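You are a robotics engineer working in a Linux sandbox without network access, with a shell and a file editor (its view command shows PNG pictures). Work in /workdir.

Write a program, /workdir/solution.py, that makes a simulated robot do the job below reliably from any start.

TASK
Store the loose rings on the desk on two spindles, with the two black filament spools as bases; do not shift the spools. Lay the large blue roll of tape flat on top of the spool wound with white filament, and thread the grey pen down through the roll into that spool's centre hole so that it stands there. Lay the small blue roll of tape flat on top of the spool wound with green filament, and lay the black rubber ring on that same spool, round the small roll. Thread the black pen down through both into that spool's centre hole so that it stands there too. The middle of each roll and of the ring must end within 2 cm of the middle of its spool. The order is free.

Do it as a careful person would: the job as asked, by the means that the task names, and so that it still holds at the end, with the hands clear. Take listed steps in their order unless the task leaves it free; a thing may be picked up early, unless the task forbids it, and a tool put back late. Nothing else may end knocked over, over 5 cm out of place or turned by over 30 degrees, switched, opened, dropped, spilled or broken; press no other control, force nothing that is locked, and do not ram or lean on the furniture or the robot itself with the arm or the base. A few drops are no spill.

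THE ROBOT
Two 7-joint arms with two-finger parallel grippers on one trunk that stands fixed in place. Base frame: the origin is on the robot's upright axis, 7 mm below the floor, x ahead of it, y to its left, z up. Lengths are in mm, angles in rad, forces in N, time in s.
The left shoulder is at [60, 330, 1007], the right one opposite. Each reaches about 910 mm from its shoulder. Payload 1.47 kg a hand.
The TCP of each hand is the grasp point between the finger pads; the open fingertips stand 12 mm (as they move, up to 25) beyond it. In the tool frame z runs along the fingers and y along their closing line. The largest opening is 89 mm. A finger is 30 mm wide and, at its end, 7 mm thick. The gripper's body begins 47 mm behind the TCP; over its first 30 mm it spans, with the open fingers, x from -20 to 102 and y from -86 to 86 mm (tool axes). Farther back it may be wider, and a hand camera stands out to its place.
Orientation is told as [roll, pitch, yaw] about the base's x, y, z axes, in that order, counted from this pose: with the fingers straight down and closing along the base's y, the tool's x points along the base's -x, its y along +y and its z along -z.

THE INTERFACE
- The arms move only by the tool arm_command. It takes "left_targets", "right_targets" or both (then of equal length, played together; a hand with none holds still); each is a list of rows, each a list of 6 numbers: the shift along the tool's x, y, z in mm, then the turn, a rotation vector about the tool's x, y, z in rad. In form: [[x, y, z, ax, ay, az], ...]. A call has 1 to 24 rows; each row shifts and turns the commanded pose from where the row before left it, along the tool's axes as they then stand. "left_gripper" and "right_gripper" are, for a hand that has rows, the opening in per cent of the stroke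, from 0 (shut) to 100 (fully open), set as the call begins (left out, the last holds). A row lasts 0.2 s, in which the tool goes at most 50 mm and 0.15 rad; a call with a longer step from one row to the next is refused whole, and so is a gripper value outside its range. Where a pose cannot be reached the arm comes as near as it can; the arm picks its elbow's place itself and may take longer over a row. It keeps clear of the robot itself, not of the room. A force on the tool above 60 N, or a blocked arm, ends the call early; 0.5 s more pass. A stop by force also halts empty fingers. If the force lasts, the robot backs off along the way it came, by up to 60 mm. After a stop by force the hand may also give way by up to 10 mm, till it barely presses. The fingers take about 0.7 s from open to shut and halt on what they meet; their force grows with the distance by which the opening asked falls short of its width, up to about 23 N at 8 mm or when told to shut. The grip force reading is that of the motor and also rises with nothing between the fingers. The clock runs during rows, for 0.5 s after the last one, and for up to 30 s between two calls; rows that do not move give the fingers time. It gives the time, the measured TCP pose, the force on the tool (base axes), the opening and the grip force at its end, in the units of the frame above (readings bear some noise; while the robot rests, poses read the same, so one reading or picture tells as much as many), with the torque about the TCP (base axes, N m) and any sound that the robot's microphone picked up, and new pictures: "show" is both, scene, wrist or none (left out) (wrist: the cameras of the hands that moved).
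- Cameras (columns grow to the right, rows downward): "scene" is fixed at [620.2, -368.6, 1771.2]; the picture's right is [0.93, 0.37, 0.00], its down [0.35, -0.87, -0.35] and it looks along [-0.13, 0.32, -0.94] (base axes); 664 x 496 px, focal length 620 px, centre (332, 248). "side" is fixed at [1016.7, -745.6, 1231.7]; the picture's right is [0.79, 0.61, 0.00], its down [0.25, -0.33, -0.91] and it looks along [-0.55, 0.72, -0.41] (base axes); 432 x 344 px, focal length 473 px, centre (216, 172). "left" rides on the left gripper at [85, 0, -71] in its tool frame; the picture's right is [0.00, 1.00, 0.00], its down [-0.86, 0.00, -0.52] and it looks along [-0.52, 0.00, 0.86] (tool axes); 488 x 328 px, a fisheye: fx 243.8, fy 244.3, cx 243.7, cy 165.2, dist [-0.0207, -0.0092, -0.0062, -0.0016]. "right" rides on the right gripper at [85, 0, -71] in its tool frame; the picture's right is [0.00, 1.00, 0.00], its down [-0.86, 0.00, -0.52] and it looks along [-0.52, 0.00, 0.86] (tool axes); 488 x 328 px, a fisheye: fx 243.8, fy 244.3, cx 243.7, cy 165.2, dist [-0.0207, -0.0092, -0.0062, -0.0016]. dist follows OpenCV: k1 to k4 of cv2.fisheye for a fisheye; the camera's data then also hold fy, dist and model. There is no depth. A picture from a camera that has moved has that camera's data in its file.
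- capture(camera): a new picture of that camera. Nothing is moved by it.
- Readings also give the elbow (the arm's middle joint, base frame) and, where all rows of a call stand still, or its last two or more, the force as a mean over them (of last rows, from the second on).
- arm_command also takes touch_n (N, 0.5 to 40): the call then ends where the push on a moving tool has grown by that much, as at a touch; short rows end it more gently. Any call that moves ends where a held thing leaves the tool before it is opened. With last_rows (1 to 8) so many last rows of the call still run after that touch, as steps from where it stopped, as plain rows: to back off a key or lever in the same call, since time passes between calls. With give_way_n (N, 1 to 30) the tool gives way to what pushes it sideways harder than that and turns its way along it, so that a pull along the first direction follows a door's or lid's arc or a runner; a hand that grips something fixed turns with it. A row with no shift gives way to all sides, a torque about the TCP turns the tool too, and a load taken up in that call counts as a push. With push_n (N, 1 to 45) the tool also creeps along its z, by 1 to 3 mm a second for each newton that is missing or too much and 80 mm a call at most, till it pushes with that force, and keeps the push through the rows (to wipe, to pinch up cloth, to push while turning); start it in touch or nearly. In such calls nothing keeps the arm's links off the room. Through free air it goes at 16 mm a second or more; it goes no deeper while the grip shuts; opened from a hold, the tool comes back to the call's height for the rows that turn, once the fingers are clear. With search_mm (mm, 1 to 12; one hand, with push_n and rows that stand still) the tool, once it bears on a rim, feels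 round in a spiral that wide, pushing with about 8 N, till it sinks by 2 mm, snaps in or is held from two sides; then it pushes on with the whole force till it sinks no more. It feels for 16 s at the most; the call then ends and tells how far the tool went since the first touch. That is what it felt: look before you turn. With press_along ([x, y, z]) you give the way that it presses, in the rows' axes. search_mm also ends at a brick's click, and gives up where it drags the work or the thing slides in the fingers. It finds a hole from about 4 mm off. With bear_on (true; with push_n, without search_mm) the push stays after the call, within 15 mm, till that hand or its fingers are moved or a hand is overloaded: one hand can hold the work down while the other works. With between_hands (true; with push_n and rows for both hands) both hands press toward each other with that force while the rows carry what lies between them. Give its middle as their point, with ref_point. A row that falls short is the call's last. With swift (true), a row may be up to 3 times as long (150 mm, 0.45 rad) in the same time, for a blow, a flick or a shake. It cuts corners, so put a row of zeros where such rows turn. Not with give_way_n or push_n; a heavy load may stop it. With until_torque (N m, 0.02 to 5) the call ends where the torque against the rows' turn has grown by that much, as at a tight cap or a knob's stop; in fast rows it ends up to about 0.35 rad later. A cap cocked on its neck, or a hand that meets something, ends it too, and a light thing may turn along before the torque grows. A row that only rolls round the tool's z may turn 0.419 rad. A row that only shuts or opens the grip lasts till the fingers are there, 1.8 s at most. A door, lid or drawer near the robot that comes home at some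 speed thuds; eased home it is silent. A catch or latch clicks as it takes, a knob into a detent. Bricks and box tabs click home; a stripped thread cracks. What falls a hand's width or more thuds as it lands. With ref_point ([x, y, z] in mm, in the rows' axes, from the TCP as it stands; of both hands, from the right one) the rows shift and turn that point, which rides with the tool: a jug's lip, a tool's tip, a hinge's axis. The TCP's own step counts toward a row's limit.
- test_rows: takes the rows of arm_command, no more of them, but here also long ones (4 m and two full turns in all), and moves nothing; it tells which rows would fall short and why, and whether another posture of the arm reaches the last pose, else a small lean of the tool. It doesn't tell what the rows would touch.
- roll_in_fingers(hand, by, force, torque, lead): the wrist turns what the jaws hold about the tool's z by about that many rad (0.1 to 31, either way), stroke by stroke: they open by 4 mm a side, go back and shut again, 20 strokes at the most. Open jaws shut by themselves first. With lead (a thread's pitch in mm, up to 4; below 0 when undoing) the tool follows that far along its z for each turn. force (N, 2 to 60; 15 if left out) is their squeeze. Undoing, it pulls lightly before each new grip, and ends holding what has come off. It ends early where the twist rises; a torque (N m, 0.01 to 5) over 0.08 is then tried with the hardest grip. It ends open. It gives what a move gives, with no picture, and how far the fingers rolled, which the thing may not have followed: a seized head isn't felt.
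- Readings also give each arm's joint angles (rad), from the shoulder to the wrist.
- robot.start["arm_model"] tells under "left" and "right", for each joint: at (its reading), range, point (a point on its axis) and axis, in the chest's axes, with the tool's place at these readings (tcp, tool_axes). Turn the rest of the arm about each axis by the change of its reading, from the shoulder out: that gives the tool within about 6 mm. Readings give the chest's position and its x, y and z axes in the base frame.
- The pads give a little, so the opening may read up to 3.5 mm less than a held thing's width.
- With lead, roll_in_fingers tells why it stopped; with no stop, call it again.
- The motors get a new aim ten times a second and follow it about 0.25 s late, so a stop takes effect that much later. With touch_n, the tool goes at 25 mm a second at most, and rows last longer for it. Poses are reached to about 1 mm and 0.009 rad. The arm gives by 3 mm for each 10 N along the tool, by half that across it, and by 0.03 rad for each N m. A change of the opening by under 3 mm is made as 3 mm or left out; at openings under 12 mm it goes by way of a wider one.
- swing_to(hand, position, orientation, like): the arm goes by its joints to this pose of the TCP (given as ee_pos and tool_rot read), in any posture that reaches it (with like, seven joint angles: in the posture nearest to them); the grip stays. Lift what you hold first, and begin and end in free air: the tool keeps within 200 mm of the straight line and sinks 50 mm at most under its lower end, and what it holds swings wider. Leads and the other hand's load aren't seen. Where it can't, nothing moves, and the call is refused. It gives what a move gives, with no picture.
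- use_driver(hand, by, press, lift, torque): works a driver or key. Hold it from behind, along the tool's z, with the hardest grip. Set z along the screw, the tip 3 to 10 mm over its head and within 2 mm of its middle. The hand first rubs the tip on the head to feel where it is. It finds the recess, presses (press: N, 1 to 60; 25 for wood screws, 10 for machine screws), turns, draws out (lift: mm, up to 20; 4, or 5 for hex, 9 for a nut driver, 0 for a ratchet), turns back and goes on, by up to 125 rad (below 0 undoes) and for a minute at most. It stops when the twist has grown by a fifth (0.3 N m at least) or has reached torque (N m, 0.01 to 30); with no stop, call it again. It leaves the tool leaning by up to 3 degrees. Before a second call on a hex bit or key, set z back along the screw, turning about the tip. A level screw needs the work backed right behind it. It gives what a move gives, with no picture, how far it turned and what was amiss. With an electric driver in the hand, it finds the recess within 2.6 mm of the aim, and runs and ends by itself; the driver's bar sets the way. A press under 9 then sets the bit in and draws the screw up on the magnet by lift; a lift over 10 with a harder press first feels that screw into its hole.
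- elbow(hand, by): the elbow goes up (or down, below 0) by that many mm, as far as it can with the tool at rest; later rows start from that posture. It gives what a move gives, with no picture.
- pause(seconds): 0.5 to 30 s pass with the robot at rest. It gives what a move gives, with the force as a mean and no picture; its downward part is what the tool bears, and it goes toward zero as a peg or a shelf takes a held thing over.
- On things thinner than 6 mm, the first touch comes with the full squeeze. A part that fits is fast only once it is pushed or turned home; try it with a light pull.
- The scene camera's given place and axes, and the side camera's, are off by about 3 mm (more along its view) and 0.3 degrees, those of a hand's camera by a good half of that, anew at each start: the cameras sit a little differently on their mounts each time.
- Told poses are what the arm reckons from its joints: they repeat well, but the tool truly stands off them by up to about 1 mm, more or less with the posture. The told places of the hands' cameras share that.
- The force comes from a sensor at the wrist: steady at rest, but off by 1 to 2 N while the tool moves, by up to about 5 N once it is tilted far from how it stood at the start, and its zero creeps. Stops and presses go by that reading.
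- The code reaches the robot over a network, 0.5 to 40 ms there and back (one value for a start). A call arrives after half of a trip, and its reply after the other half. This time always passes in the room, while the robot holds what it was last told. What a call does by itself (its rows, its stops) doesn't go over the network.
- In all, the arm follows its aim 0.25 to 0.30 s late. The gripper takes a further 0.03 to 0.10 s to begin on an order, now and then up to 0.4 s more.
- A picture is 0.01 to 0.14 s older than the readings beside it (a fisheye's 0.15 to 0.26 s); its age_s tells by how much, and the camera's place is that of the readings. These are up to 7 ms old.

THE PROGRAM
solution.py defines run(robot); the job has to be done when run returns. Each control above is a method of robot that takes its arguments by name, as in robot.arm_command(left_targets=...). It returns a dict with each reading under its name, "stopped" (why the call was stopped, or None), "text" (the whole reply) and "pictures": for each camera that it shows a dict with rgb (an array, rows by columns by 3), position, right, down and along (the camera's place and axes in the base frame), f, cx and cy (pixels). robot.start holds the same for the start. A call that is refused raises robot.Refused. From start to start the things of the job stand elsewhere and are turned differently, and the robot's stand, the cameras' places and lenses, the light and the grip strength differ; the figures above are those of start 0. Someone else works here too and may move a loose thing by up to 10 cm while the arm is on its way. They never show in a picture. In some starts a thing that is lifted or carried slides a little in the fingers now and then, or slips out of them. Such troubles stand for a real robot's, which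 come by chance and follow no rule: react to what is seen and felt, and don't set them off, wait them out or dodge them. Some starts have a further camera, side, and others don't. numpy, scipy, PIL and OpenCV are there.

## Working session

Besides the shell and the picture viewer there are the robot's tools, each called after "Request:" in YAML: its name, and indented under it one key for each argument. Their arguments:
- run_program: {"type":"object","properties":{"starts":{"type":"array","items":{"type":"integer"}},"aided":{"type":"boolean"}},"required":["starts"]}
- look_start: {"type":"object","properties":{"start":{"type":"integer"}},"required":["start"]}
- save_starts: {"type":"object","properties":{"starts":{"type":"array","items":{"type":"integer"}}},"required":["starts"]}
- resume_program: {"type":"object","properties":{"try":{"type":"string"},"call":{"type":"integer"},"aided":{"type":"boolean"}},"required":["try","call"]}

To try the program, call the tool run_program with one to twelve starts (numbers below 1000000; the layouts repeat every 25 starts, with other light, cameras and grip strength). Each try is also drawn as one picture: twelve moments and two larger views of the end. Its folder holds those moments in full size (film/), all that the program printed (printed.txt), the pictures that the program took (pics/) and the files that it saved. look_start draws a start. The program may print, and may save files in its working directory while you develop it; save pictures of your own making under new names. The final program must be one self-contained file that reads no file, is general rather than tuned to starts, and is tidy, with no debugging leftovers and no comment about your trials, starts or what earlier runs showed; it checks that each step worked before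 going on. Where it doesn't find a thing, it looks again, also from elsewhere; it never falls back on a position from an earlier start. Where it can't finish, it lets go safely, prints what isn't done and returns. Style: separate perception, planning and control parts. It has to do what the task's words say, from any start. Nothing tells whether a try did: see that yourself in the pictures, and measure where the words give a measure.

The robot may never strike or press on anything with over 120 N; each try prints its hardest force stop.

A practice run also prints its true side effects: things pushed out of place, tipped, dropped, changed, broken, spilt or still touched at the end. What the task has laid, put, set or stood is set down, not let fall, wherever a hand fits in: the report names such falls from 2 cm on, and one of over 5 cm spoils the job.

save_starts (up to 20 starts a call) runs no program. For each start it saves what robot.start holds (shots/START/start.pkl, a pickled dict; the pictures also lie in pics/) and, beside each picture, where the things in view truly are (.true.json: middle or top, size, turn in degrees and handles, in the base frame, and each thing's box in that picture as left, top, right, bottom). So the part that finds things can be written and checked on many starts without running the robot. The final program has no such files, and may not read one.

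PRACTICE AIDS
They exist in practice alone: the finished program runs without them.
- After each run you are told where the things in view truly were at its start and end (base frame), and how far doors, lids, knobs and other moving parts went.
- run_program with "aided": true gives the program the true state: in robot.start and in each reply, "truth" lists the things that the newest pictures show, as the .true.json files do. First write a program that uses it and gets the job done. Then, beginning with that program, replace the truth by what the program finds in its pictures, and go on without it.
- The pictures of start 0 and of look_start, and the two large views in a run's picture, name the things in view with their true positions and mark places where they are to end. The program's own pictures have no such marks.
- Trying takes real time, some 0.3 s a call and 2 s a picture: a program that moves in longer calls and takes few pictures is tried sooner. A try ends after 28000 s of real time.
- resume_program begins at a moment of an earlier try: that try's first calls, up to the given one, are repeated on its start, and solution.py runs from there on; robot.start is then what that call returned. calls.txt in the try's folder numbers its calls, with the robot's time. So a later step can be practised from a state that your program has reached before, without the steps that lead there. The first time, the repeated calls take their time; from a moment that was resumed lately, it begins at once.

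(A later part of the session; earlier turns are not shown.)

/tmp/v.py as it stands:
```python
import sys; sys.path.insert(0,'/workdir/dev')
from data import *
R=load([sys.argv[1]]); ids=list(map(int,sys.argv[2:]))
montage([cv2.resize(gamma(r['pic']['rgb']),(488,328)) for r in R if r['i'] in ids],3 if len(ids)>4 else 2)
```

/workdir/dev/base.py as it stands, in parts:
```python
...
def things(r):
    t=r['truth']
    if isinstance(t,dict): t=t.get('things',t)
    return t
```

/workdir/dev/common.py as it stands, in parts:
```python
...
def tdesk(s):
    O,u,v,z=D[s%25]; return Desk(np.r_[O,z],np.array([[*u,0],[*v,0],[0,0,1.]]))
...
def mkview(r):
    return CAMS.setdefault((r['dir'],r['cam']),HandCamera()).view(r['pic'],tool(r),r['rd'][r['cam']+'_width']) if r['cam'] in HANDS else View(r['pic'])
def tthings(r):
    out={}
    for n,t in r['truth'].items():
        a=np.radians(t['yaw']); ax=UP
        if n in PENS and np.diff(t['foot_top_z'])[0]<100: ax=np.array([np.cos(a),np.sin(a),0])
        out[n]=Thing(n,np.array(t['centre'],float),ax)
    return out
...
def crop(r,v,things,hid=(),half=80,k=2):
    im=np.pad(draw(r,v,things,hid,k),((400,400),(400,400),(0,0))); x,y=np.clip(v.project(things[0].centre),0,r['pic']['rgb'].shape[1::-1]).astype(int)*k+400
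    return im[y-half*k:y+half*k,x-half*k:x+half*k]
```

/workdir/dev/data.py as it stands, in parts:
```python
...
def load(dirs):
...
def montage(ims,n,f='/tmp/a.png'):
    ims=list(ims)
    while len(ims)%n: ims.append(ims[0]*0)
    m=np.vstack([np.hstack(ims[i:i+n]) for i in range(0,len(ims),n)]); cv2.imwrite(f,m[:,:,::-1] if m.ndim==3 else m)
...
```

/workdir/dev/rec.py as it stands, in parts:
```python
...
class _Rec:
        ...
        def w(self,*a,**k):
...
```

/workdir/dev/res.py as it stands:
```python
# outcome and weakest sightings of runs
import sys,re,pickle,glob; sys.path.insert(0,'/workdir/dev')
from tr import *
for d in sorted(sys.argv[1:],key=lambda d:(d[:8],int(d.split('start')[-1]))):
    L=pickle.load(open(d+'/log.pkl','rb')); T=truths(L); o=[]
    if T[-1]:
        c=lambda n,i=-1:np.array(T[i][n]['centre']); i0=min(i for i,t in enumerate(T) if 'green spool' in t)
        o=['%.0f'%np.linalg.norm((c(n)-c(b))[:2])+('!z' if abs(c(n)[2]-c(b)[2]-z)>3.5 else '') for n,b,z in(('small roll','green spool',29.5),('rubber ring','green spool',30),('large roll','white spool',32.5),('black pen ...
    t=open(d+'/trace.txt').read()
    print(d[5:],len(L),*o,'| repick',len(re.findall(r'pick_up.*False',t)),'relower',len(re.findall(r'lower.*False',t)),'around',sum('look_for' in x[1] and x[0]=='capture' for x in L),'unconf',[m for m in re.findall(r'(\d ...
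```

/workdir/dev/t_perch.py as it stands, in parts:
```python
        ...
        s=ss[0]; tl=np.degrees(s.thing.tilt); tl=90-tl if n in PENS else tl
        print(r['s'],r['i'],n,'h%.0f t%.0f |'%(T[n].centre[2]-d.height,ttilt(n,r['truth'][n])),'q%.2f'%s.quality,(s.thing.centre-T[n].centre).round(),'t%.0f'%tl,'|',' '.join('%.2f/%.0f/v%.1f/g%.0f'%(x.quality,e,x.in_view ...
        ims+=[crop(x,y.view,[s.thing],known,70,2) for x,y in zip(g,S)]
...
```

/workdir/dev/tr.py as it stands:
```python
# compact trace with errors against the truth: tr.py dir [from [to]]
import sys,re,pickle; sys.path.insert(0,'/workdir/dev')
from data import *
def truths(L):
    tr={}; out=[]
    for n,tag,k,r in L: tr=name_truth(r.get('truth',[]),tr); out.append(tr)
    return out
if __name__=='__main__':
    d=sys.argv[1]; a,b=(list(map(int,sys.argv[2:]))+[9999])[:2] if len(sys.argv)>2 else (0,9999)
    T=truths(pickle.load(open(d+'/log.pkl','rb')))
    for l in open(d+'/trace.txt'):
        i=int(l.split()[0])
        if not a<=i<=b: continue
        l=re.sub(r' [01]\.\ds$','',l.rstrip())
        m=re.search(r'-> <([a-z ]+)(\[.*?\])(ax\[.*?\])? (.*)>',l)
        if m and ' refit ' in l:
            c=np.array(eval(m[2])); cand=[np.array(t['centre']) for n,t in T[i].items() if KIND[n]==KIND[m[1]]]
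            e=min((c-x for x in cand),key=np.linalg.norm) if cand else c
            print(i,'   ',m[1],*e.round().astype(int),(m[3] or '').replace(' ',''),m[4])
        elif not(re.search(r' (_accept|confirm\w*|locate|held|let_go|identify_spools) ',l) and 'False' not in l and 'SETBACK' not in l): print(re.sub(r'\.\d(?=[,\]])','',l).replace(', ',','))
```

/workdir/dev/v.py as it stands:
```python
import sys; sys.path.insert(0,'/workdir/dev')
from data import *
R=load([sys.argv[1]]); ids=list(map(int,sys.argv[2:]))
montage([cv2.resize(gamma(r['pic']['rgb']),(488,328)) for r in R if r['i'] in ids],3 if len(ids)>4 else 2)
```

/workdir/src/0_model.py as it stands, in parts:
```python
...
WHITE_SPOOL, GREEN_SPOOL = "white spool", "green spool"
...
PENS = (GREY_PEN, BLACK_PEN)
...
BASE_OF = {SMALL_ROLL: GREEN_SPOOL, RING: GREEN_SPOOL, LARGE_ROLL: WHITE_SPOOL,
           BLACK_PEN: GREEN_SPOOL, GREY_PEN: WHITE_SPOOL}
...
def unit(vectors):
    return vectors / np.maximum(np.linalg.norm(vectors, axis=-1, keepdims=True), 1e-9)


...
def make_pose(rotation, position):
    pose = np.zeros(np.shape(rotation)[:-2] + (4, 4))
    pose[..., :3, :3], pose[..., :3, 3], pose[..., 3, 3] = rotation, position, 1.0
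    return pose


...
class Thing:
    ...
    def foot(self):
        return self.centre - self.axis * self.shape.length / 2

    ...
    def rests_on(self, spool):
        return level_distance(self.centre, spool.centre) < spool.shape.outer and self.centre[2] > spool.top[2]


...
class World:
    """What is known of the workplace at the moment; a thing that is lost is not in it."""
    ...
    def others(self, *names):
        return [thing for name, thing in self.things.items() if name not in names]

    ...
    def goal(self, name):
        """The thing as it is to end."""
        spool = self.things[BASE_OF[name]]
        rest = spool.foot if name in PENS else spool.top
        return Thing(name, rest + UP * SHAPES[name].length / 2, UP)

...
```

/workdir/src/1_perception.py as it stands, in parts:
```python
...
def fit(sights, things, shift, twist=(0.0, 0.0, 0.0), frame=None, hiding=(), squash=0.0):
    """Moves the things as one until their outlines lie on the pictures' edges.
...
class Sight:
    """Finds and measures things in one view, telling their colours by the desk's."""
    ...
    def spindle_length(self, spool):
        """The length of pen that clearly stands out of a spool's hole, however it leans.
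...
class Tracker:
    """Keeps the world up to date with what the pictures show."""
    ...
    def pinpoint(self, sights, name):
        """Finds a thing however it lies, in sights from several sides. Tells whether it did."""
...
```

Request:
run_program:
  starts: [50,51,52,53,54,55]
  aided: true

```text
start 50: the program ran to its end; ended at 425 s after 292 calls; force stops 0; side effects: none; picture: runs/024_start50/film.png
truly, at the start (base frame, mm): masking tape middle [593.0, 108.0, 759.0], turned -46.0 degrees; filament spool middle [566.0, -79.0, 767.0], turned 43.0 degrees; pen middle [386.0, -115.0, 751.0], turned -10.0 degrees; insulating tape middle [475.0, 51.0, 756.0], turned 142.0 degrees; filament spool middle [660.0, -221.0, 767.0], turned 41.0 degrees; ball stand middle [812.0, -123.0, 757.0], turned -49.0 degrees; pen middle [513.0, -321.0, 751.0], turned 169.0 degrees
truly, at the end (base frame, mm): masking tape middle [568.0, -78.0, 799.0], turned -61.0 degrees; filament spool middle [566.0, -79.0, 767.0], turned 43.0 degrees; pen middle [567.0, -78.0, 816.0], turned 95.0 degrees; insulating tape middle [661.0, -219.0, 796.0], turned 93.0 degrees; filament spool middle [660.0, -220.0, 767.0], turned 40.0 degrees; ball stand middle [653.0, -218.0, 797.0], turned -30.0 degrees; pen middle [660.0, -223.0, 817.0], turned 138.0 degrees; flannel shirt middle [409.0, 576.0, 1446.0], turned -49.0 degrees
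truly, parts that move: keyboard one key slides from 0 (shut) to 3 (open) mm: -0 at the start, -0 to -0 on the way, -0 at the end; keyboard letter q key slides from 0 (shut) to 3 (open) mm: -0 at the start, -0 to -0 on the way, -0 at the end; keyboard esc key slides from 0 (shut) to 3 (open) mm: -0 at the start, -0 to -0 on the way, -0 at the end; keyboard letter a key slides from 0 (shut) to 3 (open) mm: -0 at the start, -0 to -0 on the way, -0 at the end; keyboard two key slides from 0 (shut) to 3 (open) mm: -0 at the start, -0 to -0 on the way, -0 at the end; keyboard letter z key slides from 0 (shut) to 3 (open) mm: -0 at the start, -0 to -0 on the way, -0 at the end; keyboard letter w key slides from 0 (shut) to 3 (open) mm: -0 at the start, -0 to -0 on the way, -0 at the end; keyboard letter s key slides from 0 (shut) to 3 (open) mm: -0 at the start, -0 to -0 on the way, -0 at the end
Setback: DROP small roll on green spool.
Setback: DROP rubber ring on green spool.
Setback: DROP black pen on green spool.
Setback: DROP grey pen on white spool.

start 51: the program ran to its end; ended at 501 s after 354 calls; force stops 0; side effects: none; picture: runs/024_start51/film.png
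truly, at the start (base frame, mm): masking tape middle [299.0, 668.0, 756.0], turned 85.0 degrees; filament spool middle [489.0, 411.0, 764.0], turned -168.0 degrees; pen middle [352.0, 308.0, 748.0], turned 118.0 degrees; insulating tape middle [306.0, 540.0, 753.0], turned -99.0 degrees; filament spool middle [649.0, 394.0, 764.0], turned 1.0 degrees; ball stand middle [646.0, 604.0, 754.0], turned 1.0 degrees; pen middle [566.0, 291.0, 748.0], turned -171.0 degrees
truly, at the end (base frame, mm): masking tape middle [491.0, 409.0, 796.0], turned 31.0 degrees; filament spool middle [489.0, 411.0, 764.0], turned -168.0 degrees; pen middle [488.0, 410.0, 814.0], turned 180.0 degrees; insulating tape middle [650.0, 394.0, 793.0], turned -135.0 degrees; filament spool middle [649.0, 394.0, 764.0], turned 0.0 degrees; ball stand middle [643.0, 397.0, 794.0], turned -35.0 degrees; pen middle [645.0, 377.0, 808.0], turned -116.0 degrees; flannel shirt middle [-147.0, 752.0, 1443.0], turned 0.0 degrees
truly, parts that move: keyboard one key slides from 0 (shut) to 3 (open) mm: -0 at the start, -0 to -0 on the way, -0 at the end; keyboard letter q key slides from 0 (shut) to 3 (open) mm: -0 at the start, -0 to -0 on the way, -0 at the end; keyboard letter a key slides from 0 (shut) to 3 (open) mm: -0 at the start, -0 to -0 on the way, -0 at the end; keyboard two key slides from 0 (shut) to 3 (open) mm: -0 at the start, -0 to -0 on the way, -0 at the end; keyboard esc key slides from 0 (shut) to 3 (open) mm: -0 at the start, -0 to -0 on the way, -0 at the end; keyboard letter w key slides from 0 (shut) to 3 (open) mm: -0 at the start, -0 to -0 on the way, -0 at the end; keyboard letter z key slides from 0 (shut) to 3 (open) mm: -0 at the start, -0 to -0 on the way, -0 at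 the end; keyboard letter s key slides from 0 (shut) to 3 (open) mm: -0 at the start, -0 to -0 on the way, -0 at the end
Setback: DROP small roll on green spool.
Setback: DROP black pen on green spool.
Setback: the black pen is no longer where it was.
Setback: the black pen is no longer where it was.
Setback: the black pen is no longer where it was.
Setback: the black pen is no longer where it was.
Setback: the black pen is no longer where it was.
Setback: DROP grey pen on white spool.

start 52: the program ran to its end; ended at 420 s after 274 calls; force stops 0; side effects: none; picture: runs/024_start52/film.png
truly, at the start (base frame, mm): masking tape middle [653.0, 148.0, 758.0], turned -94.0 degrees; filament spool middle [621.0, -76.0, 765.0], turned 48.0 degrees; pen middle [443.0, -73.0, 750.0], turned 54.0 degrees; insulating tape middle [574.0, 43.0, 755.0], turned -134.0 degrees; filament spool middle [668.0, -276.0, 765.0], turned 104.0 degrees; ball stand middle [832.0, -142.0, 755.0], turned -152.0 degrees; pen middle [536.0, -409.0, 750.0], turned -87.0 degrees; flannel shirt middle [437.0, 551.0, 1445.0], turned -52.0 degrees; checked shirt middle [265.0, 784.0, 1424.0], turned -52.0 degrees; keyboard esc key middle [666.0, -445.0, 760.0], slid to -0.0 (shut 0.0, open 3.0); keyboard letter z key middle [690.0, -443.0, 760.0], slid to -0.0 (shut 0.0, open 3.0); keyboard letter a key middle [701.0, -425.0, 760.0], slid to -0.0 (shut 0.0, open 3.0); keyboard letter q key middle [714.0, -409.0, 760.0], slid to -0.0 (shut 0.0, open 3.0); keyboard letter x key middle [701.0, -459.0, 760.0], slid to -0.0 (shut 0.0, open 3.0); keyboard one key middle [725.0, -392.0, 760.0], slid to -0.0 (shut 0.0, open 3.0); keyboard letter s key middle [713.0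, -441.0, 760.0], slid to -0.0 (shut 0.0, open 3.0)
truly, at the end (base frame, mm): masking tape middle [619.0, -75.0, 798.0], turned -116.0 degrees; filament spool middle [621.0, -76.0, 765.0], turned 48.0 degrees; pen middle [617.0, -88.0, 815.0], turned -10.0 degrees; insulating tape middle [667.0, -273.0, 795.0], turned -165.0 degrees; filament spool middle [666.0, -272.0, 765.0], turned 106.0 degrees; ball stand middle [674.0, -274.0, 795.0], turned -127.0 degrees; pen middle [668.0, -275.0, 815.0], turned -145.0 degrees; flannel shirt middle [437.0, 551.0, 1445.0], turned -52.0 degrees
truly, parts that move: keyboard esc key slides from 0 (shut) to 3 (open) mm: -0 at the start, -0 to -0 on the way, -0 at the end; keyboard letter z key slides from 0 (shut) to 3 (open) mm: -0 at the start, -0 to -0 on the way, -0 at the end; keyboard letter a key slides from 0 (shut) to 3 (open) mm: -0 at the start, -0 to -0 on the way, -0 at the end; keyboard letter q key slides from 0 (shut) to 3 (open) mm: -0 at the start, -0 to -0 on the way, -0 at the end; keyboard letter x key slides from 0 (shut) to 3 (open) mm: -0 at the start, -0 to -0 on the way, -0 at the end; keyboard one key slides from 0 (shut) to 3 (open) mm: -0 at the start, -0 to -0 on the way, -0 at the end; keyboard letter s key slides from 0 (shut) to 3 (open) mm: -0 at the start, -0 to -0 on the way, -0 at the end; keyboard two key slides from 0 (shut) to 3 (open) mm: -0 at the start, -0 to -0 on the way, -0 at the end
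Setback: DROP rubber ring on green spool.
Setback: DROP black pen on green spool.
Setback: DROP grey pen on white spool.

start 53: the program ran to its end; ended at 456 s after 321 calls; force stops 0; side effects: none; picture: runs/024_start53/film.png
truly, at the start (base frame, mm): masking tape middle [614.0, 327.0, 750.0], turned 141.0 degrees; filament spool middle [586.0, 24.0, 757.0], turned -41.0 degrees; pen middle [375.0, -11.0, 742.0], turned -122.0 degrees; insulating tape middle [499.0, 177.0, 747.0], turned 15.0 degrees; filament spool middle [588.0, -201.0, 757.0], turned 45.0 degrees; ball stand middle [806.0, 18.0, 747.0], turned -41.0 degrees; pen middle [368.0, 56.0, 742.0], turned 42.0 degrees; keyboard esc key middle [724.0, -279.0, 752.0], slid to -0.0 (shut 0.0, open 3.0); rubber stress toy middle [743.0, 152.0, 763.0], turned -41.0 degrees; keyboard letter z key middle [748.0, -273.0, 752.0], slid to -0.0 (shut 0.0, open 3.0); keyboard letter a key middle [755.0, -253.0, 752.0], slid to -0.0 (shut 0.0, open 3.0); keyboard letter q key middle [765.0, -235.0, 752.0], slid to -0.0 (shut 0.0, open 3.0); keyboard one key middle [773.0, -216.0, 752.0], slid to -0.0 (shut 0.0, open 3.0); keyboard letter x key middle [762.0, -286.0, 752.0], slid to -0.0 (shut 0.0, open 3.0); keyboard letter s key middle [769.0, -267.0, 752.0], slid to -0.0 (shut 0.0, open 3.0)
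truly, at the end (base frame, mm): masking tape middle [586.0, 25.0, 790.0], turned 115.0 degrees; filament spool middle [586.0, 24.0, 757.0], turned -41.0 degrees; pen middle [586.0, 24.0, 807.0], turned 155.0 degrees; insulating tape middle [577.0, -204.0, 787.0], turned -21.0 degrees; filament spool middle [588.0, -201.0, 757.0], turned 45.0 degrees; ball stand middle [579.0, -199.0, 787.0], turned -71.0 degrees; pen middle [565.0, -210.0, 798.0], turned -156.0 degrees; flannel shirt middle [312.0, 656.0, 1437.0], turned -41.0 degrees
truly, parts that move: keyboard esc key slides from 0 (shut) to 3 (open) mm: -0 at the start, -0 to -0 on the way, -0 at the end; keyboard letter z key slides from 0 (shut) to 3 (open) mm: -0 at the start, -0 to -0 on the way, -0 at the end; keyboard letter a key slides from 0 (shut) to 3 (open) mm: -0 at the start, -0 to -0 on the way, -0 at the end; keyboard letter q key slides from 0 (shut) to 3 (open) mm: -0 at the start, -0 to -0 on the way, -0 at the end; keyboard one key slides from 0 (shut) to 3 (open) mm: -0 at the start, -0 to -0 on the way, -0 at the end; keyboard letter x key slides from 0 (shut) to 3 (open) mm: -0 at the start, -0 to -0 on the way, -0 at the end; keyboard letter s key slides from 0 (shut) to 3 (open) mm: -0 at the start, -0 to -0 on the way, -0 at the end; keyboard two key slides from 0 (shut) to 3 (open) mm: -0 at the start, -0 to -0 on the way, -0 at the end
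Setback: the small roll slipped.
Setback: DROP black pen on green spool.
Setback: the left arm did not get through: it fell short.

start 54: the program ran to its end; ended at 670 s after 434 calls; force stops 0; side effects: none; picture: runs/024_start54/film.png
truly, at the start (base frame, mm): masking tape middle [626.0, 230.0, 750.0], turned -39.0 degrees; filament spool middle [595.0, -17.0, 758.0], turned -128.0 degrees; pen middle [466.0, 13.0, 742.0], turned 72.0 degrees; insulating tape middle [564.0, 125.0, 747.0], turned 47.0 degrees; filament spool middle [674.0, -135.0, 758.0], turned 140.0 degrees; ball stand middle [822.0, 38.0, 748.0], turned -43.0 degrees; pen middle [583.0, -192.0, 742.0], turned -27.0 degrees; flannel shirt middle [296.0, 634.0, 1437.0], turned -39.0 degrees; keyboard esc key middle [743.0, -284.0, 753.0], slid to -0.0 (shut 0.0, open 3.0)
truly, at the end (base frame, mm): masking tape middle [593.0, -15.0, 790.0], turned -95.0 degrees; filament spool middle [595.0, -17.0, 758.0], turned -128.0 degrees; pen middle [574.0, 0.0, 798.0], turned -38.0 degrees; insulating tape middle [675.0, -134.0, 787.0], turned 23.0 degrees; filament spool middle [674.0, -135.0, 758.0], turned 140.0 degrees; ball stand middle [668.0, -136.0, 788.0], turned -74.0 degrees; pen middle [676.0, -134.0, 808.0], turned -24.0 degrees; flannel shirt middle [296.0, 634.0, 1437.0], turned -39.0 degrees
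truly, parts that move: keyboard esc key slides from 0 (shut) to 3 (open) mm: -0 at the start, -0 to -0 on the way, -0 at the end; keyboard one key slides from 0 (shut) to 3 (open) mm: -0 at the start, -0 to -0 on the way, -0 at the end; keyboard letter q key slides from 0 (shut) to 3 (open) mm: -0 at the start, -0 to -0 on the way, -0 at the end; keyboard letter a key slides from 0 (shut) to 3 (open) mm: -0 at the start, -0 to -0 on the way, -0 at the end; keyboard two key slides from 0 (shut) to 3 (open) mm: -0 at the start, -0 to -0 on the way, -0 at the end; keyboard letter z key slides from 0 (shut) to 3 (open) mm: -0 at the start, -0 to -0 on the way, -0 at the end; keyboard letter w key slides from 0 (shut) to 3 (open) mm: -0 at the start, -0 to -0 on the way, -0 at the end; keyboard letter s key slides from 0 (shut) to 3 (open) mm: -0 at the start, -0 to -0 on the way, -0 at the end
Setback: DROP large roll on white spool.
no drop black pen
Setback: DROP grey pen on white spool.
Setback: the grey pen is askew in the fingers.
Setback: the grey pen is askew in the fingers.
Setback: the grey pen could not be gripped.
Setback: the grey pen is not seen where it was set down.

start 55: the program ran to its end; ended at 497 s after 337 calls; force stops 0; side effects: none; picture: runs/024_start55/film.png
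truly, at the start (base frame, mm): masking tape middle [588.0, 158.0, 753.0], turned -114.0 degrees; filament spool middle [586.0, -67.0, 761.0], turned -46.0 degrees; pen middle [383.0, -64.0, 745.0], turned 170.0 degrees; insulating tape middle [459.0, 64.0, 750.0], turned 142.0 degrees; filament spool middle [581.0, -334.0, 761.0], turned -27.0 degrees; ball stand middle [786.0, -87.0, 751.0], turned 42.0 degrees; pen middle [514.0, -161.0, 745.0], turned 107.0 degrees; keyboard esc key middle [697.0, -380.0, 756.0], slid to -0.0 (shut 0.0, open 3.0); keyboard letter z key middle [721.0, -376.0, 756.0], slid to -0.0 (shut 0.0, open 3.0); keyboard letter a key middle [731.0, -357.0, 756.0], slid to -0.0 (shut 0.0, open 3.0); keyboard letter x key middle [734.0, -391.0, 756.0], slid to -0.0 (shut 0.0, open 3.0); keyboard letter q key middle [742.0, -340.0, 756.0], slid to -0.0 (shut 0.0, open 3.0); keyboard letter s key middle [743.0, -372.0, 756.0], slid to -0.0 (shut 0.0, open 3.0); keyboard letter c key middle [747.0, -406.0, 756.0], slid to -0.0 (shut 0.0, open 3.0); keyboard letter w key middle [754.0, -355.0, 756.0], slid to -0.0 (shut 0.0, open 3.0); keyboard one key middle [751.0, -322.0, 756.0], slid to -0.0 (shut 0.0, open 3.0)
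truly, at the end (base frame, mm): masking tape middle [584.0, -66.0, 793.0], turned -136.0 degrees; filament spool middle [586.0, -67.0, 761.0], turned -46.0 degrees; pen middle [586.0, -66.0, 811.0], turned -79.0 degrees; insulating tape middle [583.0, -335.0, 790.0], turned 96.0 degrees; filament spool middle [582.0, -332.0, 761.0], turned -29.0 degrees; ball stand middle [576.0, -341.0, 791.0], turned -3.0 degrees; pen middle [581.0, -333.0, 811.0], turned -108.0 degrees; flannel shirt middle [368.0, 587.0, 1440.0], turned -46.0 degrees
truly, parts that move: keyboard esc key slides from 0 (shut) to 3 (open) mm: -0 at the start, -0 to -0 on the way, -0 at the end; keyboard letter z key slides from 0 (shut) to 3 (open) mm: -0 at the start, -0 to -0 on the way, -0 at the end; keyboard letter a key slides from 0 (shut) to 3 (open) mm: -0 at the start, -0 to -0 on the way, -0 at the end; keyboard letter x key slides from 0 (shut) to 3 (open) mm: -0 at the start, -0 to -0 on the way, -0 at the end; keyboard letter q key slides from 0 (shut) to 3 (open) mm: -0 at the start, -0 to -0 on the way, -0 at the end; keyboard letter s key slides from 0 (shut) to 3 (open) mm: -0 at the start, -0 to -0 on the way, -0 at the end; keyboard letter c key slides from 0 (shut) to 3 (open) mm: -0 at the start, -0 to -0 on the way, -0 at the end; keyboard letter w key slides from 0 (shut) to 3 (open) mm: -0 at the start, -0 to -0 on the way, -0 at the end
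Setback: DROP black pen on green spool.
Setback: DROP grey pen on white spool.
Setback: there is no way to carry the grey pen.
```

```bash
cd /workdir && python3 dev/res.py runs/024_* | cut -c1-200; grep -n "DROP black" runs/024_start51/trace.txt | cut -c1-60;  python3 dev/tr.py runs/024_start51 | awk '/DROP black/{f=1} f' | grep -v "spool\|small roll\|large roll\|rubber ring" | head -60 | cut -c1-220
```

```text
024_start50 293 1 7 2 3 1 sp 0 1 | repick 2 relower 0 around 12 unconf [('16', 'small')] | Setback: DROP small roll on green spool. Setback: DROP rubber ring on green spool. Setback: DROP black pen on
024_start51 355 1 7 3 17!z 1 sp 0 0 | repick 1 relower 0 around 15 unconf [('50', 'black')] | Setback: DROP small roll on green spool. Setback: DROP black pen on green spool. black pen is no longer wh
024_start52 275 1 8 2 4 13 sp 0 4 | repick 0 relower 0 around 18 unconf [] | Setback: DROP rubber ring on green spool. Setback: DROP black pen on green spool. Setback: DROP grey pen on white spool. 
024_start53 322 11 9 1 25!z 0 sp 0 0 | repick 2 relower 0 around 9 unconf [('14', 'black'), ('48', 'black'), ('106', 'large'), ('317', 'black')] | small roll slipped. Setback: DROP black pen on green 
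024_start54 435 1 6 3 2 27!z sp 0 0 | repick 7 relower 0 around 12 unconf [('422', 'grey'), ('427', 'grey')] | Setback: DROP large roll on white spool. no drop black pen Setback: DROP grey pen on whit
024_start55 338 3 11 2 1 1 sp 0 2 | repick 0 relower 0 around 9 unconf [] | Setback: DROP black pen on green spool. Setback: DROP grey pen on white spool. Setback: there is no way to carry the grey pe
182:147 store [black pen] -> SETBACK DROP black pen on green
155     black pen -115 78 -60 ax[0.57,-0.82,0.0] v0.67 e0.27 c0.21
155   _accept [<black pen[530,455,748]ax[0.57,-0.82,0] v0.67 e0.27 c0.21>] -> False
155  locate [black pen] -> False
155     grey pen 2 -2 0 ax[0.47,-0.88,0.0] v1.00 e0.96 c1.00
166     black pen 61 12 0 ax[0.82,-0.57,0.0] v0.49 e0.77 c0.83
166     black pen 48 18 0 ax[0.74,-0.68,0.0] v0.56 e0.81 c0.79
166     black pen 12 116 0 ax[0.18,-0.98,0.0] v0.45 e0.76 c0.93
166     black pen 132 113 0 ax[-0.05,-1.0,0.0] v0.40 e0.91 c0.00
166     black pen -104 -174 -60 ax[-0.03,-1.0,0.0] v1.00 e0.27 c0.64
166     black pen 72 106 0 ax[-0.25,-0.97,0.0] v0.62 e0.74 c0.17
166     black pen 62 53 0 ax[0.61,-0.79,0.0] v0.73 e0.65 c0.43
166     black pen 26 -79 -60 ax[-0.63,-0.78,0.0] v1.00 e0.69 c0.57
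166     black pen 114 21 0 ax[-0.84,-0.55,0.0] v0.43 e0.62 c0.67
166     black pen 26 -48 -60 ax[-0.66,-0.75,0.0] v1.00 e0.64 c0.59
166     black pen 31 58 -60 ax[-1.0,-0.03,0.0] v1.00 e0.23 c0.77
166     black pen -1 56 -60 ax[-1.0,-0.06,0.0] v1.00 e0.28 c0.88
166   pinpoint [[] black pen] -> True 6.2s
166  look_for [black pen] -> True 6.4s
166 survey [] -> None 7.8s
166  next_move [black pen] -> [G(left cost1.1 lean4 o28 [488,391,864]) black pen[649,393,813]]
170     black pen 124 71 70 ax[0.48,0.58,0.66] v0.95 e0.13 c0.54
170     black pen 89 77 -60 ax[-0.09,-1.0,0.0] v0.00 e0.00 c0.00
170     black pen -96 97 -60 ax[0.38,-0.93,0.0] v0.49 e0.54 c0.32
170     black pen 52 -18 -60 ax[-0.67,-0.74,0.0] v0.27 e0.44 c0.90
170     black pen -136 113 -60 ax[-0.9,-0.44,0.0] v0.33 e0.16 c0.17
170     black pen 73 20 -60 ax[-0.59,-0.81,0.0] v0.00 e0.00 c0.00
170    _accept [<black pen[549,474,748]ax[0.38,-0.93,0] v0.49 e0.54 c0.32>] -> False
170   locate [black pen] -> False
170  pick_up [G(left cost1.1 lean4 o28 [488,391,864]) black pen[649,393,813]] -> SETBACK the black pen is no longer where it was
170 store [black pen] -> SETBACK the black pen is no longer where it was
175     black pen -146 0 10 ax[0.53,0.53,0.66] v0.86 e0.49 c0.57
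178     grey pen 1 -2 0 ax[0.47,-0.88,0.0] v1.00 e0.96 c1.00
178 survey [] -> None
178  next_move [black pen] -> [G(left cost3.0 lean4 o28 [517,395,864]) black pen[649,393,813]]
182     black pen -133 1 10 ax[0.54,0.52,0.66] v0.82 e0.37 c0.40
182     black pen 83 75 -60 ax[-0.09,-1.0,0.0] v0.00 e0.00 c0.00
182     black pen -72 43 -60 ax[0.55,-0.84,0.0] v0.54 e0.52 c0.28
182     black pen -81 77 -60 ax[-0.13,-0.99,0.0] v0.63 e0.38 c0.13
182     black pen 74 19 -60 ax[-0.64,-0.77,0.0] v0.00 e0.00 c0.00
182    _accept [<black pen[572,419,748]ax[0.55,-0.84,0] v0.54 e0.52 c0.28>] -> False
182   locate [black pen] -> False
182  pick_up [G(left cost3.0 lean4 o28 [517,395,864]) black pen[649,393,813]] -> SETBACK the black pen is no longer where it was
182 store [black pen] -> SETBACK the black pen is no longer where it was
187     black pen -142 3 10 ax[0.55,0.51,0.66] v0.85 e0.51 c0.65
190     grey pen 1 -2 0 ax[0.47,-0.88,0.0] v1.00 e0.96 c1.00
190 survey [] -> None
190  next_move [black pen] -> [G(left cost5.8 lean4 o28 [521,396,864]) black pen[649,393,813]]
194     black pen -134 1 10 ax[0.56,0.51,0.66] v0.82 e0.37 c0.41
194     black pen 85 73 -60 ax[-0.14,-0.99,0.0] v0.00 e0.00 c0.00
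194     black pen -73 43 -60 ax[0.55,-0.84,0.0] v0.54 e0.52 c0.31
194     black pen 84 23 -60 ax[-0.66,-0.75,0.0] v0.00 e0.00 c0.00
194     black pen -85 71 -60 ax[-0.14,-0.99,0.0] v0.58 e0.25 c0.11
194     black pen -88 25 -60 ax[0.04,-1.0,0.0] v0.69 e0.29 c0.21
194    _accept [<black pen[571,419,748]ax[0.55,-0.84,0] v0.54 e0.52 c0.31>] -> False
194   locate [black pen] -> False
194  pick_up [G(left cost5.8 lean4 o28 [521,396,864]) black pen[649,393,813]] -> SETBACK the black pen is no longer where it was
194 store [black pen] -> SETBACK the black pen is no longer where it was
199     black pen -142 3 10 ax[0.55,0.52,0.66] v0.82 e0.49 c0.66
202     grey pen 1 -2 0 ax[0.47,-0.88,0.0] v1.00 e0.96 c1.00
202 survey [] -> None
```

```bash
cd /workdir && cat > dev/t_pin.py <<'E'
# replay of the multi-view searches of runs
import sys; sys.path.insert(0,'/workdir/dev')
from common import *
import re
ims=[]
def cases(dirs):
    for d in dirs:
        d,_,only=d.partition(':')
        R=load([d]); C={r['i']:r for r in R}
        for i,n in re.findall(r'(\d+) +pinpoint \[\[\] ([a-z ]+)\]',open(d+'/trace.txt').read()):
            if only and i not in only.split(','): continue
            yield n,[r for r in R if r['i']<=int(i)][-3:]
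if __name__=='__main__':
  for n,g in cases(sys.argv[1:]):
    r=g[-1]; T=tthings(r); d=tdesk(r['s']); d.corner[2]=T[WHITE_SPOOL].foot[2]
    S=[Sight(mkview(x),d) for x in g]; w=World(d,{m:t for m,t in T.items() if m!=n}); K=Tracker(w); got=[]
    tb=K._take_best; K._take_best=lambda ss,*a:(got.extend(ss),tb(ss,*a))[1]
    ok=K.pinpoint(S,n); got.sort(key=lambda s:-s.quality)
    print(r['s'],r['i'],n,'h%.0f'%(T[n].centre[2]-d.height),np.subtract(r['truth'][n]['foot_top_z'],d.height).round(),ok and (w.things[n].centre-T[n].centre).round(),' '.join('%.2f/%.0f/v%.1f'%(x.quality,np.linalg.norm(x.thing.centre-T[n].centre),x.in_view) for x in got[:5]))
    ims+=[crop(x,y.view,[w.things.get(n,T[n])],w.others(n),70,2) for x,y in zip(g,S)]
  montage(ims[:36],6)
E
OMP_NUM_THREADS=1 python3 dev/t_pin.py runs/024_*; python3 dev/v.py runs/024_start51 $(python3 - <<'E'
import pickle
L=pickle.load(open('/workdir/runs/024_start51/log.pkl','rb'))
print(*[i for i,x in enumerate(L) if x[0]=='capture' and 150<=i<=175])
E
)
```

```text
50 58 small roll h9 [ 0. 19.] [0. 0. 0.] 0.99/3/v4.3 0.99/3/v4.3 0.99/3/v4.2
50 123 rubber ring h31 [-12.  73.] [ 0. -0. -1.] 0.95/1/v3.4 0.95/1/v3.4 0.95/1/v3.4
50 223 black pen h39 [-2. 81.] [-1.  0. -2.] 0.82/2/v3.0 0.82/2/v3.0 0.82/2/v3.0 0.82/2/v3.0 0.82/2/v3.0
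50 291 grey pen h69 [65. 74.] [-1. -1.  1.] 
51 46 small roll h49 [40. 59.] [ 1. -1. -0.] 0.98/1/v4.3 0.98/1/v4.2 0.98/1/v4.2
51 166 black pen h64 [58. 69.] [ 4. 17.  6.] 
51 239 black pen h64 [58. 69.] False 
51 248 black pen h64 [58. 69.] [ 4. 17.  6.] 
51 290 grey pen h4 [-3. 11.] [1. 0. 1.] 0.95/1/v3.0 0.95/1/v3.0 0.95/1/v3.0
52 77 rubber ring h43 [-25. 110.] False 
52 86 rubber ring h43 [-25. 110.] False 
52 95 rubber ring h43 [-25. 110.] False 
52 104 rubber ring h43 [-25. 110.] [ 1. -1. -2.] 0.74/3/v2.2 0.74/3/v2.2
52 202 black pen h5 [-2. 11.] [-1.  1. -0.] 0.98/2/v3.0 0.98/2/v3.0 0.98/1/v3.0
52 273 grey pen h70 [65. 74.] [ 4. 12.  0.] 
53 43 small roll h10 [ 0. 19.] [ 0.  1. -0.] 1.00/1/v4.3 1.00/1/v4.3 1.00/1/v4.3
53 177 black pen h5 [-2. 11.] [-0.  1. -0.] 0.98/4/v3.0 0.98/4/v3.0 0.96/6/v3.0
53 279 grey pen h5 [0. 9.] [-0.  0. -0.] 0.91/2/v3.0 0.91/2/v3.0 0.91/2/v3.0
54 101 large roll h37 [-12.  85.] [-0. -1. -1.] 0.89/2/v4.2 0.89/2/v4.2 0.89/2/v4.2
54 198 grey pen h70 [65. 74.] [ 45. -17.  -6.] 0.89/49/v2.6
54 240 grey pen h70 [65. 74.] [ 40. -16.  -1.] 0.66/42/v3.0
54 281 grey pen h70 [65. 74.] False 
55 135 black pen h4 [0. 9.] [-0.  0.  1.] 0.99/2/v3.0 0.99/2/v3.0 0.99/2/v3.0
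55 234 grey pen h4 [-2. 11.] [-0.  1.  1.] 0.95/1/v3.0 0.95/1/v3.0 0.95/1/v3.0 0.81/105/v2.7
55 273 grey pen h4 [-2. 11.] [-1. -0.  1.] 0.94/1/v3.0 0.94/1/v3.0 0.94/1/v3.0
```

View /tmp/a.png

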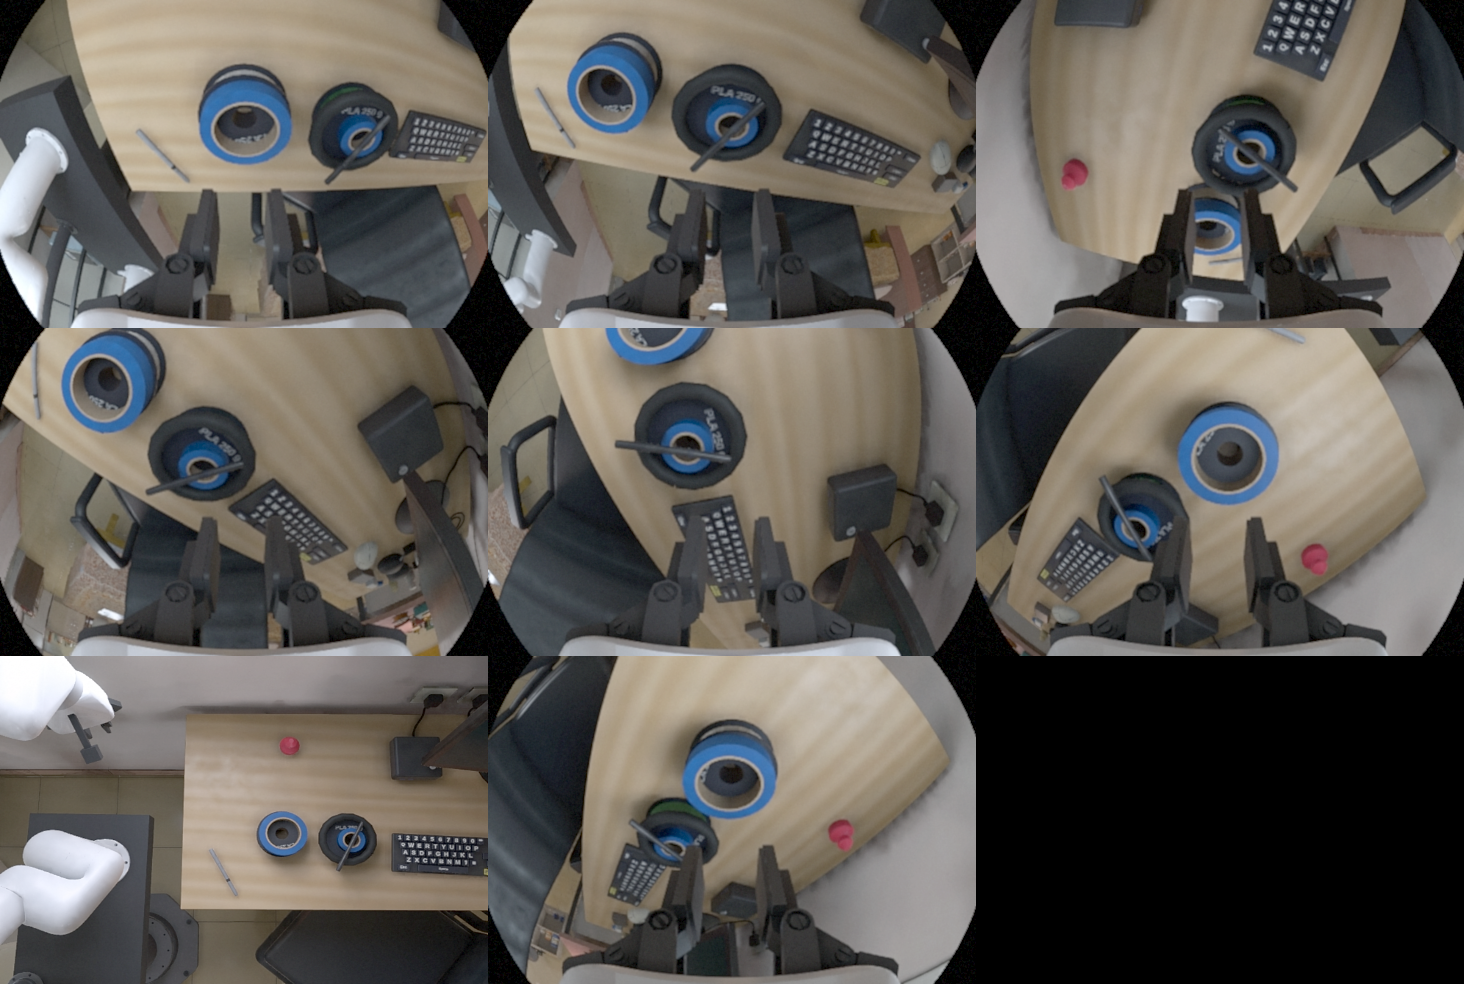

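```bash
cd /workdir && python3 - <<'E'
s=open('dev/res.py').read()
s=s.replace("+('!z' if abs(c(n)[2]-c(b)[2]-z)>3.5 else '')","+state(T[-1],n,b,z)")
s=s.replace("for d in sorted(","""def state(T,n,b,z):
    t=T[n]; tilt=min(t['tilt'],180-t['tilt'])
    if 'pen' in n: return '(LYING)' if np.diff(t['foot_top_z'])[0]<100 else '(HIGH)' if t['foot_top_z'][0]>T[b]['foot_top_z'][0]+6 else ''
    return '(BAD)' if abs(t['centre'][2]-T[b]['centre'][2]-z)>3.5 or tilt>4 else ''
for d in sorted(""")
open('dev/res.py','w').write(s)
E
python3 dev/res.py runs/01[78]_* runs/02[124]_* | cut -d'|' -f1;  OMP_NUM_THREADS=1 python3 dev/t_pin.py runs/024_start54:198,240,281 runs/024_start52:77,104,273
```

```text
017_start1 406 1 7 3 0 178(LYING) sp 0 0 
017_start3 104 206(BAD) 524(BAD) 304(BAD) 386(LYING) 214(LYING) sp 0 309 
017_start4 289 2 20 2 13 3 sp 0 1 
017_start5 160 1 8 2 1 1 sp 0 0 
017_start11 157 1 6 2 2 0 sp 0 0 
017_start13 195 0 8 2 2 1 sp 0 1 
018_start1 239 1 8 3 2 3 sp 0 0 
018_start3 180 2 7 2 1 1 sp 0 0 
018_start4 290 1 5 1 2 0 sp 0 0 
018_start6 171 1 5 1 3 1 sp 0 0 
018_start7 180 1 8 2 0 1 sp 0 0 
018_start8 479 1 283(BAD) 1 2 1 sp 0 0 
021_start8 165 4 9 1 1 1 sp 0 0 
021_start9 175 1 8 2 1 1 sp 0 0 
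021_start10 162 2 7 3 1 3 sp 0 0 
021_start12 210 3 8 2 1 26 sp 0 0 
021_start14 197 1 7 3 2 2 sp 0 0 
54 198 grey pen h70 [65. 74.] [ 45. -17.  -6.] 0.89/49/v2.6
54 240 grey pen h70 [65. 74.] False 
54 281 grey pen h70 [65. 74.] False 
52 77 rubber ring h43 [-25. 110.] False 
52 104 rubber ring h43 [-25. 110.] [ 1. -1. -2.] 0.74/3/v2.2 0.74/3/v2.2
52 273 grey pen h70 [65. 74.] [ 4. 12.  0.] Traceback (most recent call last):
  File "/workdir/dev/res.py", line 9, in <module>
    L=pickle.load(open(d+'/log.pkl','rb')); T=truths(L); o=[]
                  ~~~~^^^^^^^^^^^^^^^^^^^
FileNotFoundError: [Errno 2] No such file or directory: 'runs/022_start12/log.pkl'
```

View /tmp/a.png

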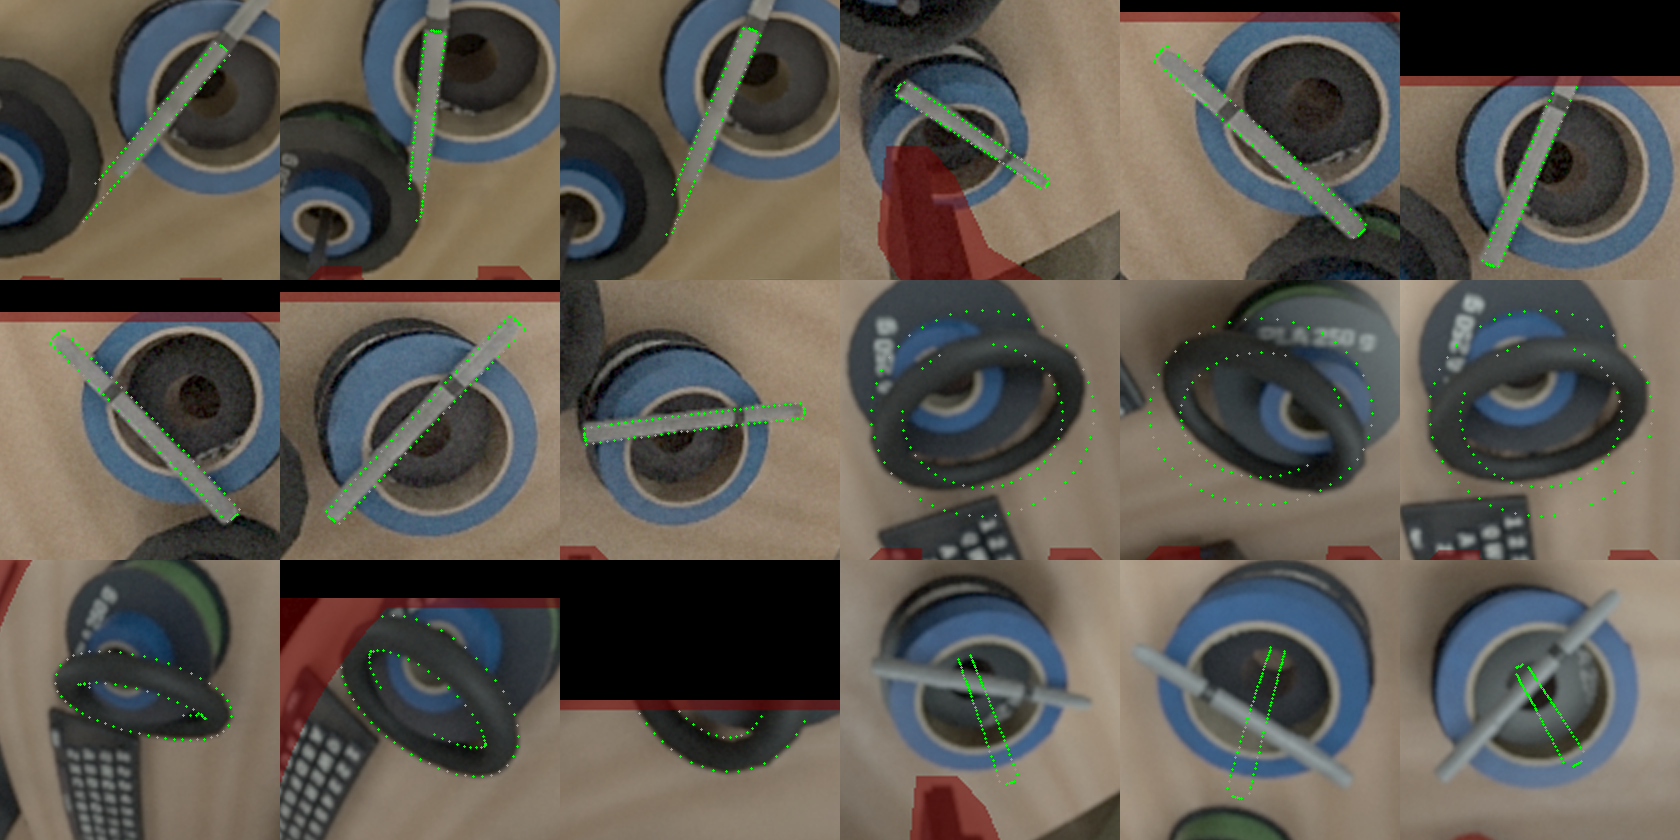

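```bash
cd /workdir && python3 dev/res.py runs/024_* | cut -d'|' -f1; grep -h spindle_length runs/024_*/trace.txt | awk '{printf "%d:%s ",$1,$(NF-1)}'; echo; cat > dev/t_stand.py <<'E'
import sys; sys.path.insert(0,'/workdir/dev')
from common import *
ims=[]
def stand(S,w,n):
    g=w.goal(n); sp=w.things[BASE_OF[n]]
    return fit(S,[g],(5.,5.,0),(.2,.2,0),make_pose(np.eye(3),sp.centre),w.others(n))
out={}
for d in sys.argv[1:]:
    R=[r for r in load([d]) if r['cam']!='scene' and ('inspect' in r['tag'] or 'look_for' in r['tag'] or 'put_down' in r['tag'] and r['rd'][r['cam']+'_finger_force']<1.5)]
    for r in R:
        T=tthings(r); dk=tdesk(r['s']); dk.corner[2]=T[WHITE_SPOOL].foot[2]; w=World(dk,T); S=None
        for n in PENS:
            sp=T[BASE_OF[n]]; p=r['pic']; ray=sp.top-p['position']
            if np.linalg.norm(ray)>350 or unit(ray)@p['along']<.93 or n not in T: continue
            S=S or Sight(mkview(r),dk); s=stand([S],w,n)
            kind='stands' if T[n].tilt<.1 else 'lies' if T[n].rests_on(sp) else 'absent'
            out.setdefault((n,kind,'put' in r['tag']),[]).append((round(s.quality,2),round(S.spindle_length(sp)),round(np.degrees(s.thing.tilt))))
for k,v in sorted(out.items()): print(k,' '.join('%.2f/%d/%d'%x for x in sorted(v,reverse=k[1]!='stands')[:22]))
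E
OMP_NUM_THREADS=1 python3 dev/t_stand.py runs/024_* runs/021_* runs/018_*
```

```text
024_start50 293 1 7 2 3 1(LYING) sp 0 1 
024_start51 355 1 7 3 17(LYING) 1 sp 0 0 
024_start52 275 1 8 2 4 13(LYING) sp 0 4 
024_start53 322 11 9 1 25 0 sp 0 0 
024_start54 435 1 6 3 2 27 sp 0 0 
024_start55 338 3 11 2 1 1 sp 0 2 
252:49.91 282:15.30 291:27.98 291:12.61 291:29.98 239:-6.75 239:23.26 239:0.00 248:20.00 248:16.77 248:22.71 281:11.87 345:68.93 350:32.47 353:18.42 234:39.46 264:29.86 273:27.89 273:3.47 273:20.68 233:27.73 267:29.62 309:66.02 314:46.39 317:-9.78 320:26.49 160:47.46 189:30.66 230:28.70 271:29.80 375:22.19 422:-15.28 427:-7.42 430:34.22 433:21.21 191:26.86 225:27.07 264:23.31 328:59.89 333:46.91 336:20.35 
('black pen', 'absent', False) 0.92/7/18 0.67/-22/33 0.66/4/26 0.63/17/12 0.56/-13/34 0.55/-11/32 0.55/-13/34 0.54/2/29 0.54/-3/31 0.54/-9/31 0.54/-13/31 0.54/-14/31 0.54/-17/33 0.53/6/13 0.53/2/31 0.52/-6/30 0.51/-13/34 0.50/-8/34 0.50/-16/29 0.48/6/13 0.48/-1/40 0.45/24/18
('black pen', 'absent', True) 0.57/2/19 0.57/2/15 0.57/1/12 0.55/2/18 0.54/2/18 0.54/2/17 0.53/2/22 0.53/2/18 0.53/2/18 0.53/0/22 0.52/0/18 0.51/1/18 0.51/-4/26 0.50/2/13 0.49/4/11 0.48/6/15 0.48/-2/25 0.47/1/18 0.46/1/12 0.45/0/12 0.40/0/14 0.35/-3/8
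('black pen', 'lies', False) 0.93/13/33 0.91/19/30 0.90/34/28 0.70/41/31 0.68/11/29 0.61/23/16 0.60/20/34 0.53/18/30 0.50/17/30 0.42/18/32 0.42/17/32 0.42/2/20 0.23/13/21 0.11/20/19
('black pen', 'stands', False) 0.26/10/1 0.28/16/13 0.30/11/14 0.30/12/16 0.30/19/13 0.31/26/7 0.32/15/13 0.34/28/7 0.35/13/12 0.36/15/28 0.38/-10/34 0.38/17/6 0.38/20/19 0.40/14/13 0.42/16/13 0.43/16/7 0.43/26/8 0.44/20/6 0.44/20/10 0.44/22/6 0.47/12/22 0.50/-10/31
('grey pen', 'absent', False) 0.91/-3/31 0.85/-2/31 0.82/-10/34 0.80/-13/31 0.71/-1/27 0.68/-5/27 0.67/-4/30 0.65/0/27 0.65/0/25 0.63/3/22 0.55/-6/25 0.55/-6/25 0.51/1/29 0.51/-11/30 0.50/-1/26 0.48/5/32 0.48/0/32 0.47/1/30 0.44/-6/33 0.42/1/28 0.40/-1/32 0.38/0/35
('grey pen', 'absent', True) 0.78/6/18 0.54/0/23 0.47/1/24 0.47/1/22 0.39/-15/44 0.38/2/20 0.30/1/19 0.30/1/18 0.27/1/22 0.24/1/22 0.19/1/23 0.19/1/21 0.18/5/21 0.12/2/35 0.08/2/23 0.07/5/22 0.05/3/22 0.04/5/23 0.00/4/23 0.00/3/0
('grey pen', 'lies', False) 0.97/26/7 0.96/19/33 0.93/20/22 0.92/29/28 0.91/44/31 0.91/41/22 0.91/34/28 0.90/19/26 0.85/12/20 0.52/22/13 0.47/12/38 0.41/19/23 0.21/4/25
('grey pen', 'stands', False) 0.33/-8/33 0.48/51/32 0.60/26/8 0.65/39/4 0.66/37/17 0.70/43/9 0.73/45/7 0.75/42/4 0.76/47/5 0.79/48/5 0.82/44/4 0.83/45/9 0.90/34/32 0.91/42/21 0.94/40/27 0.98/41/22
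```

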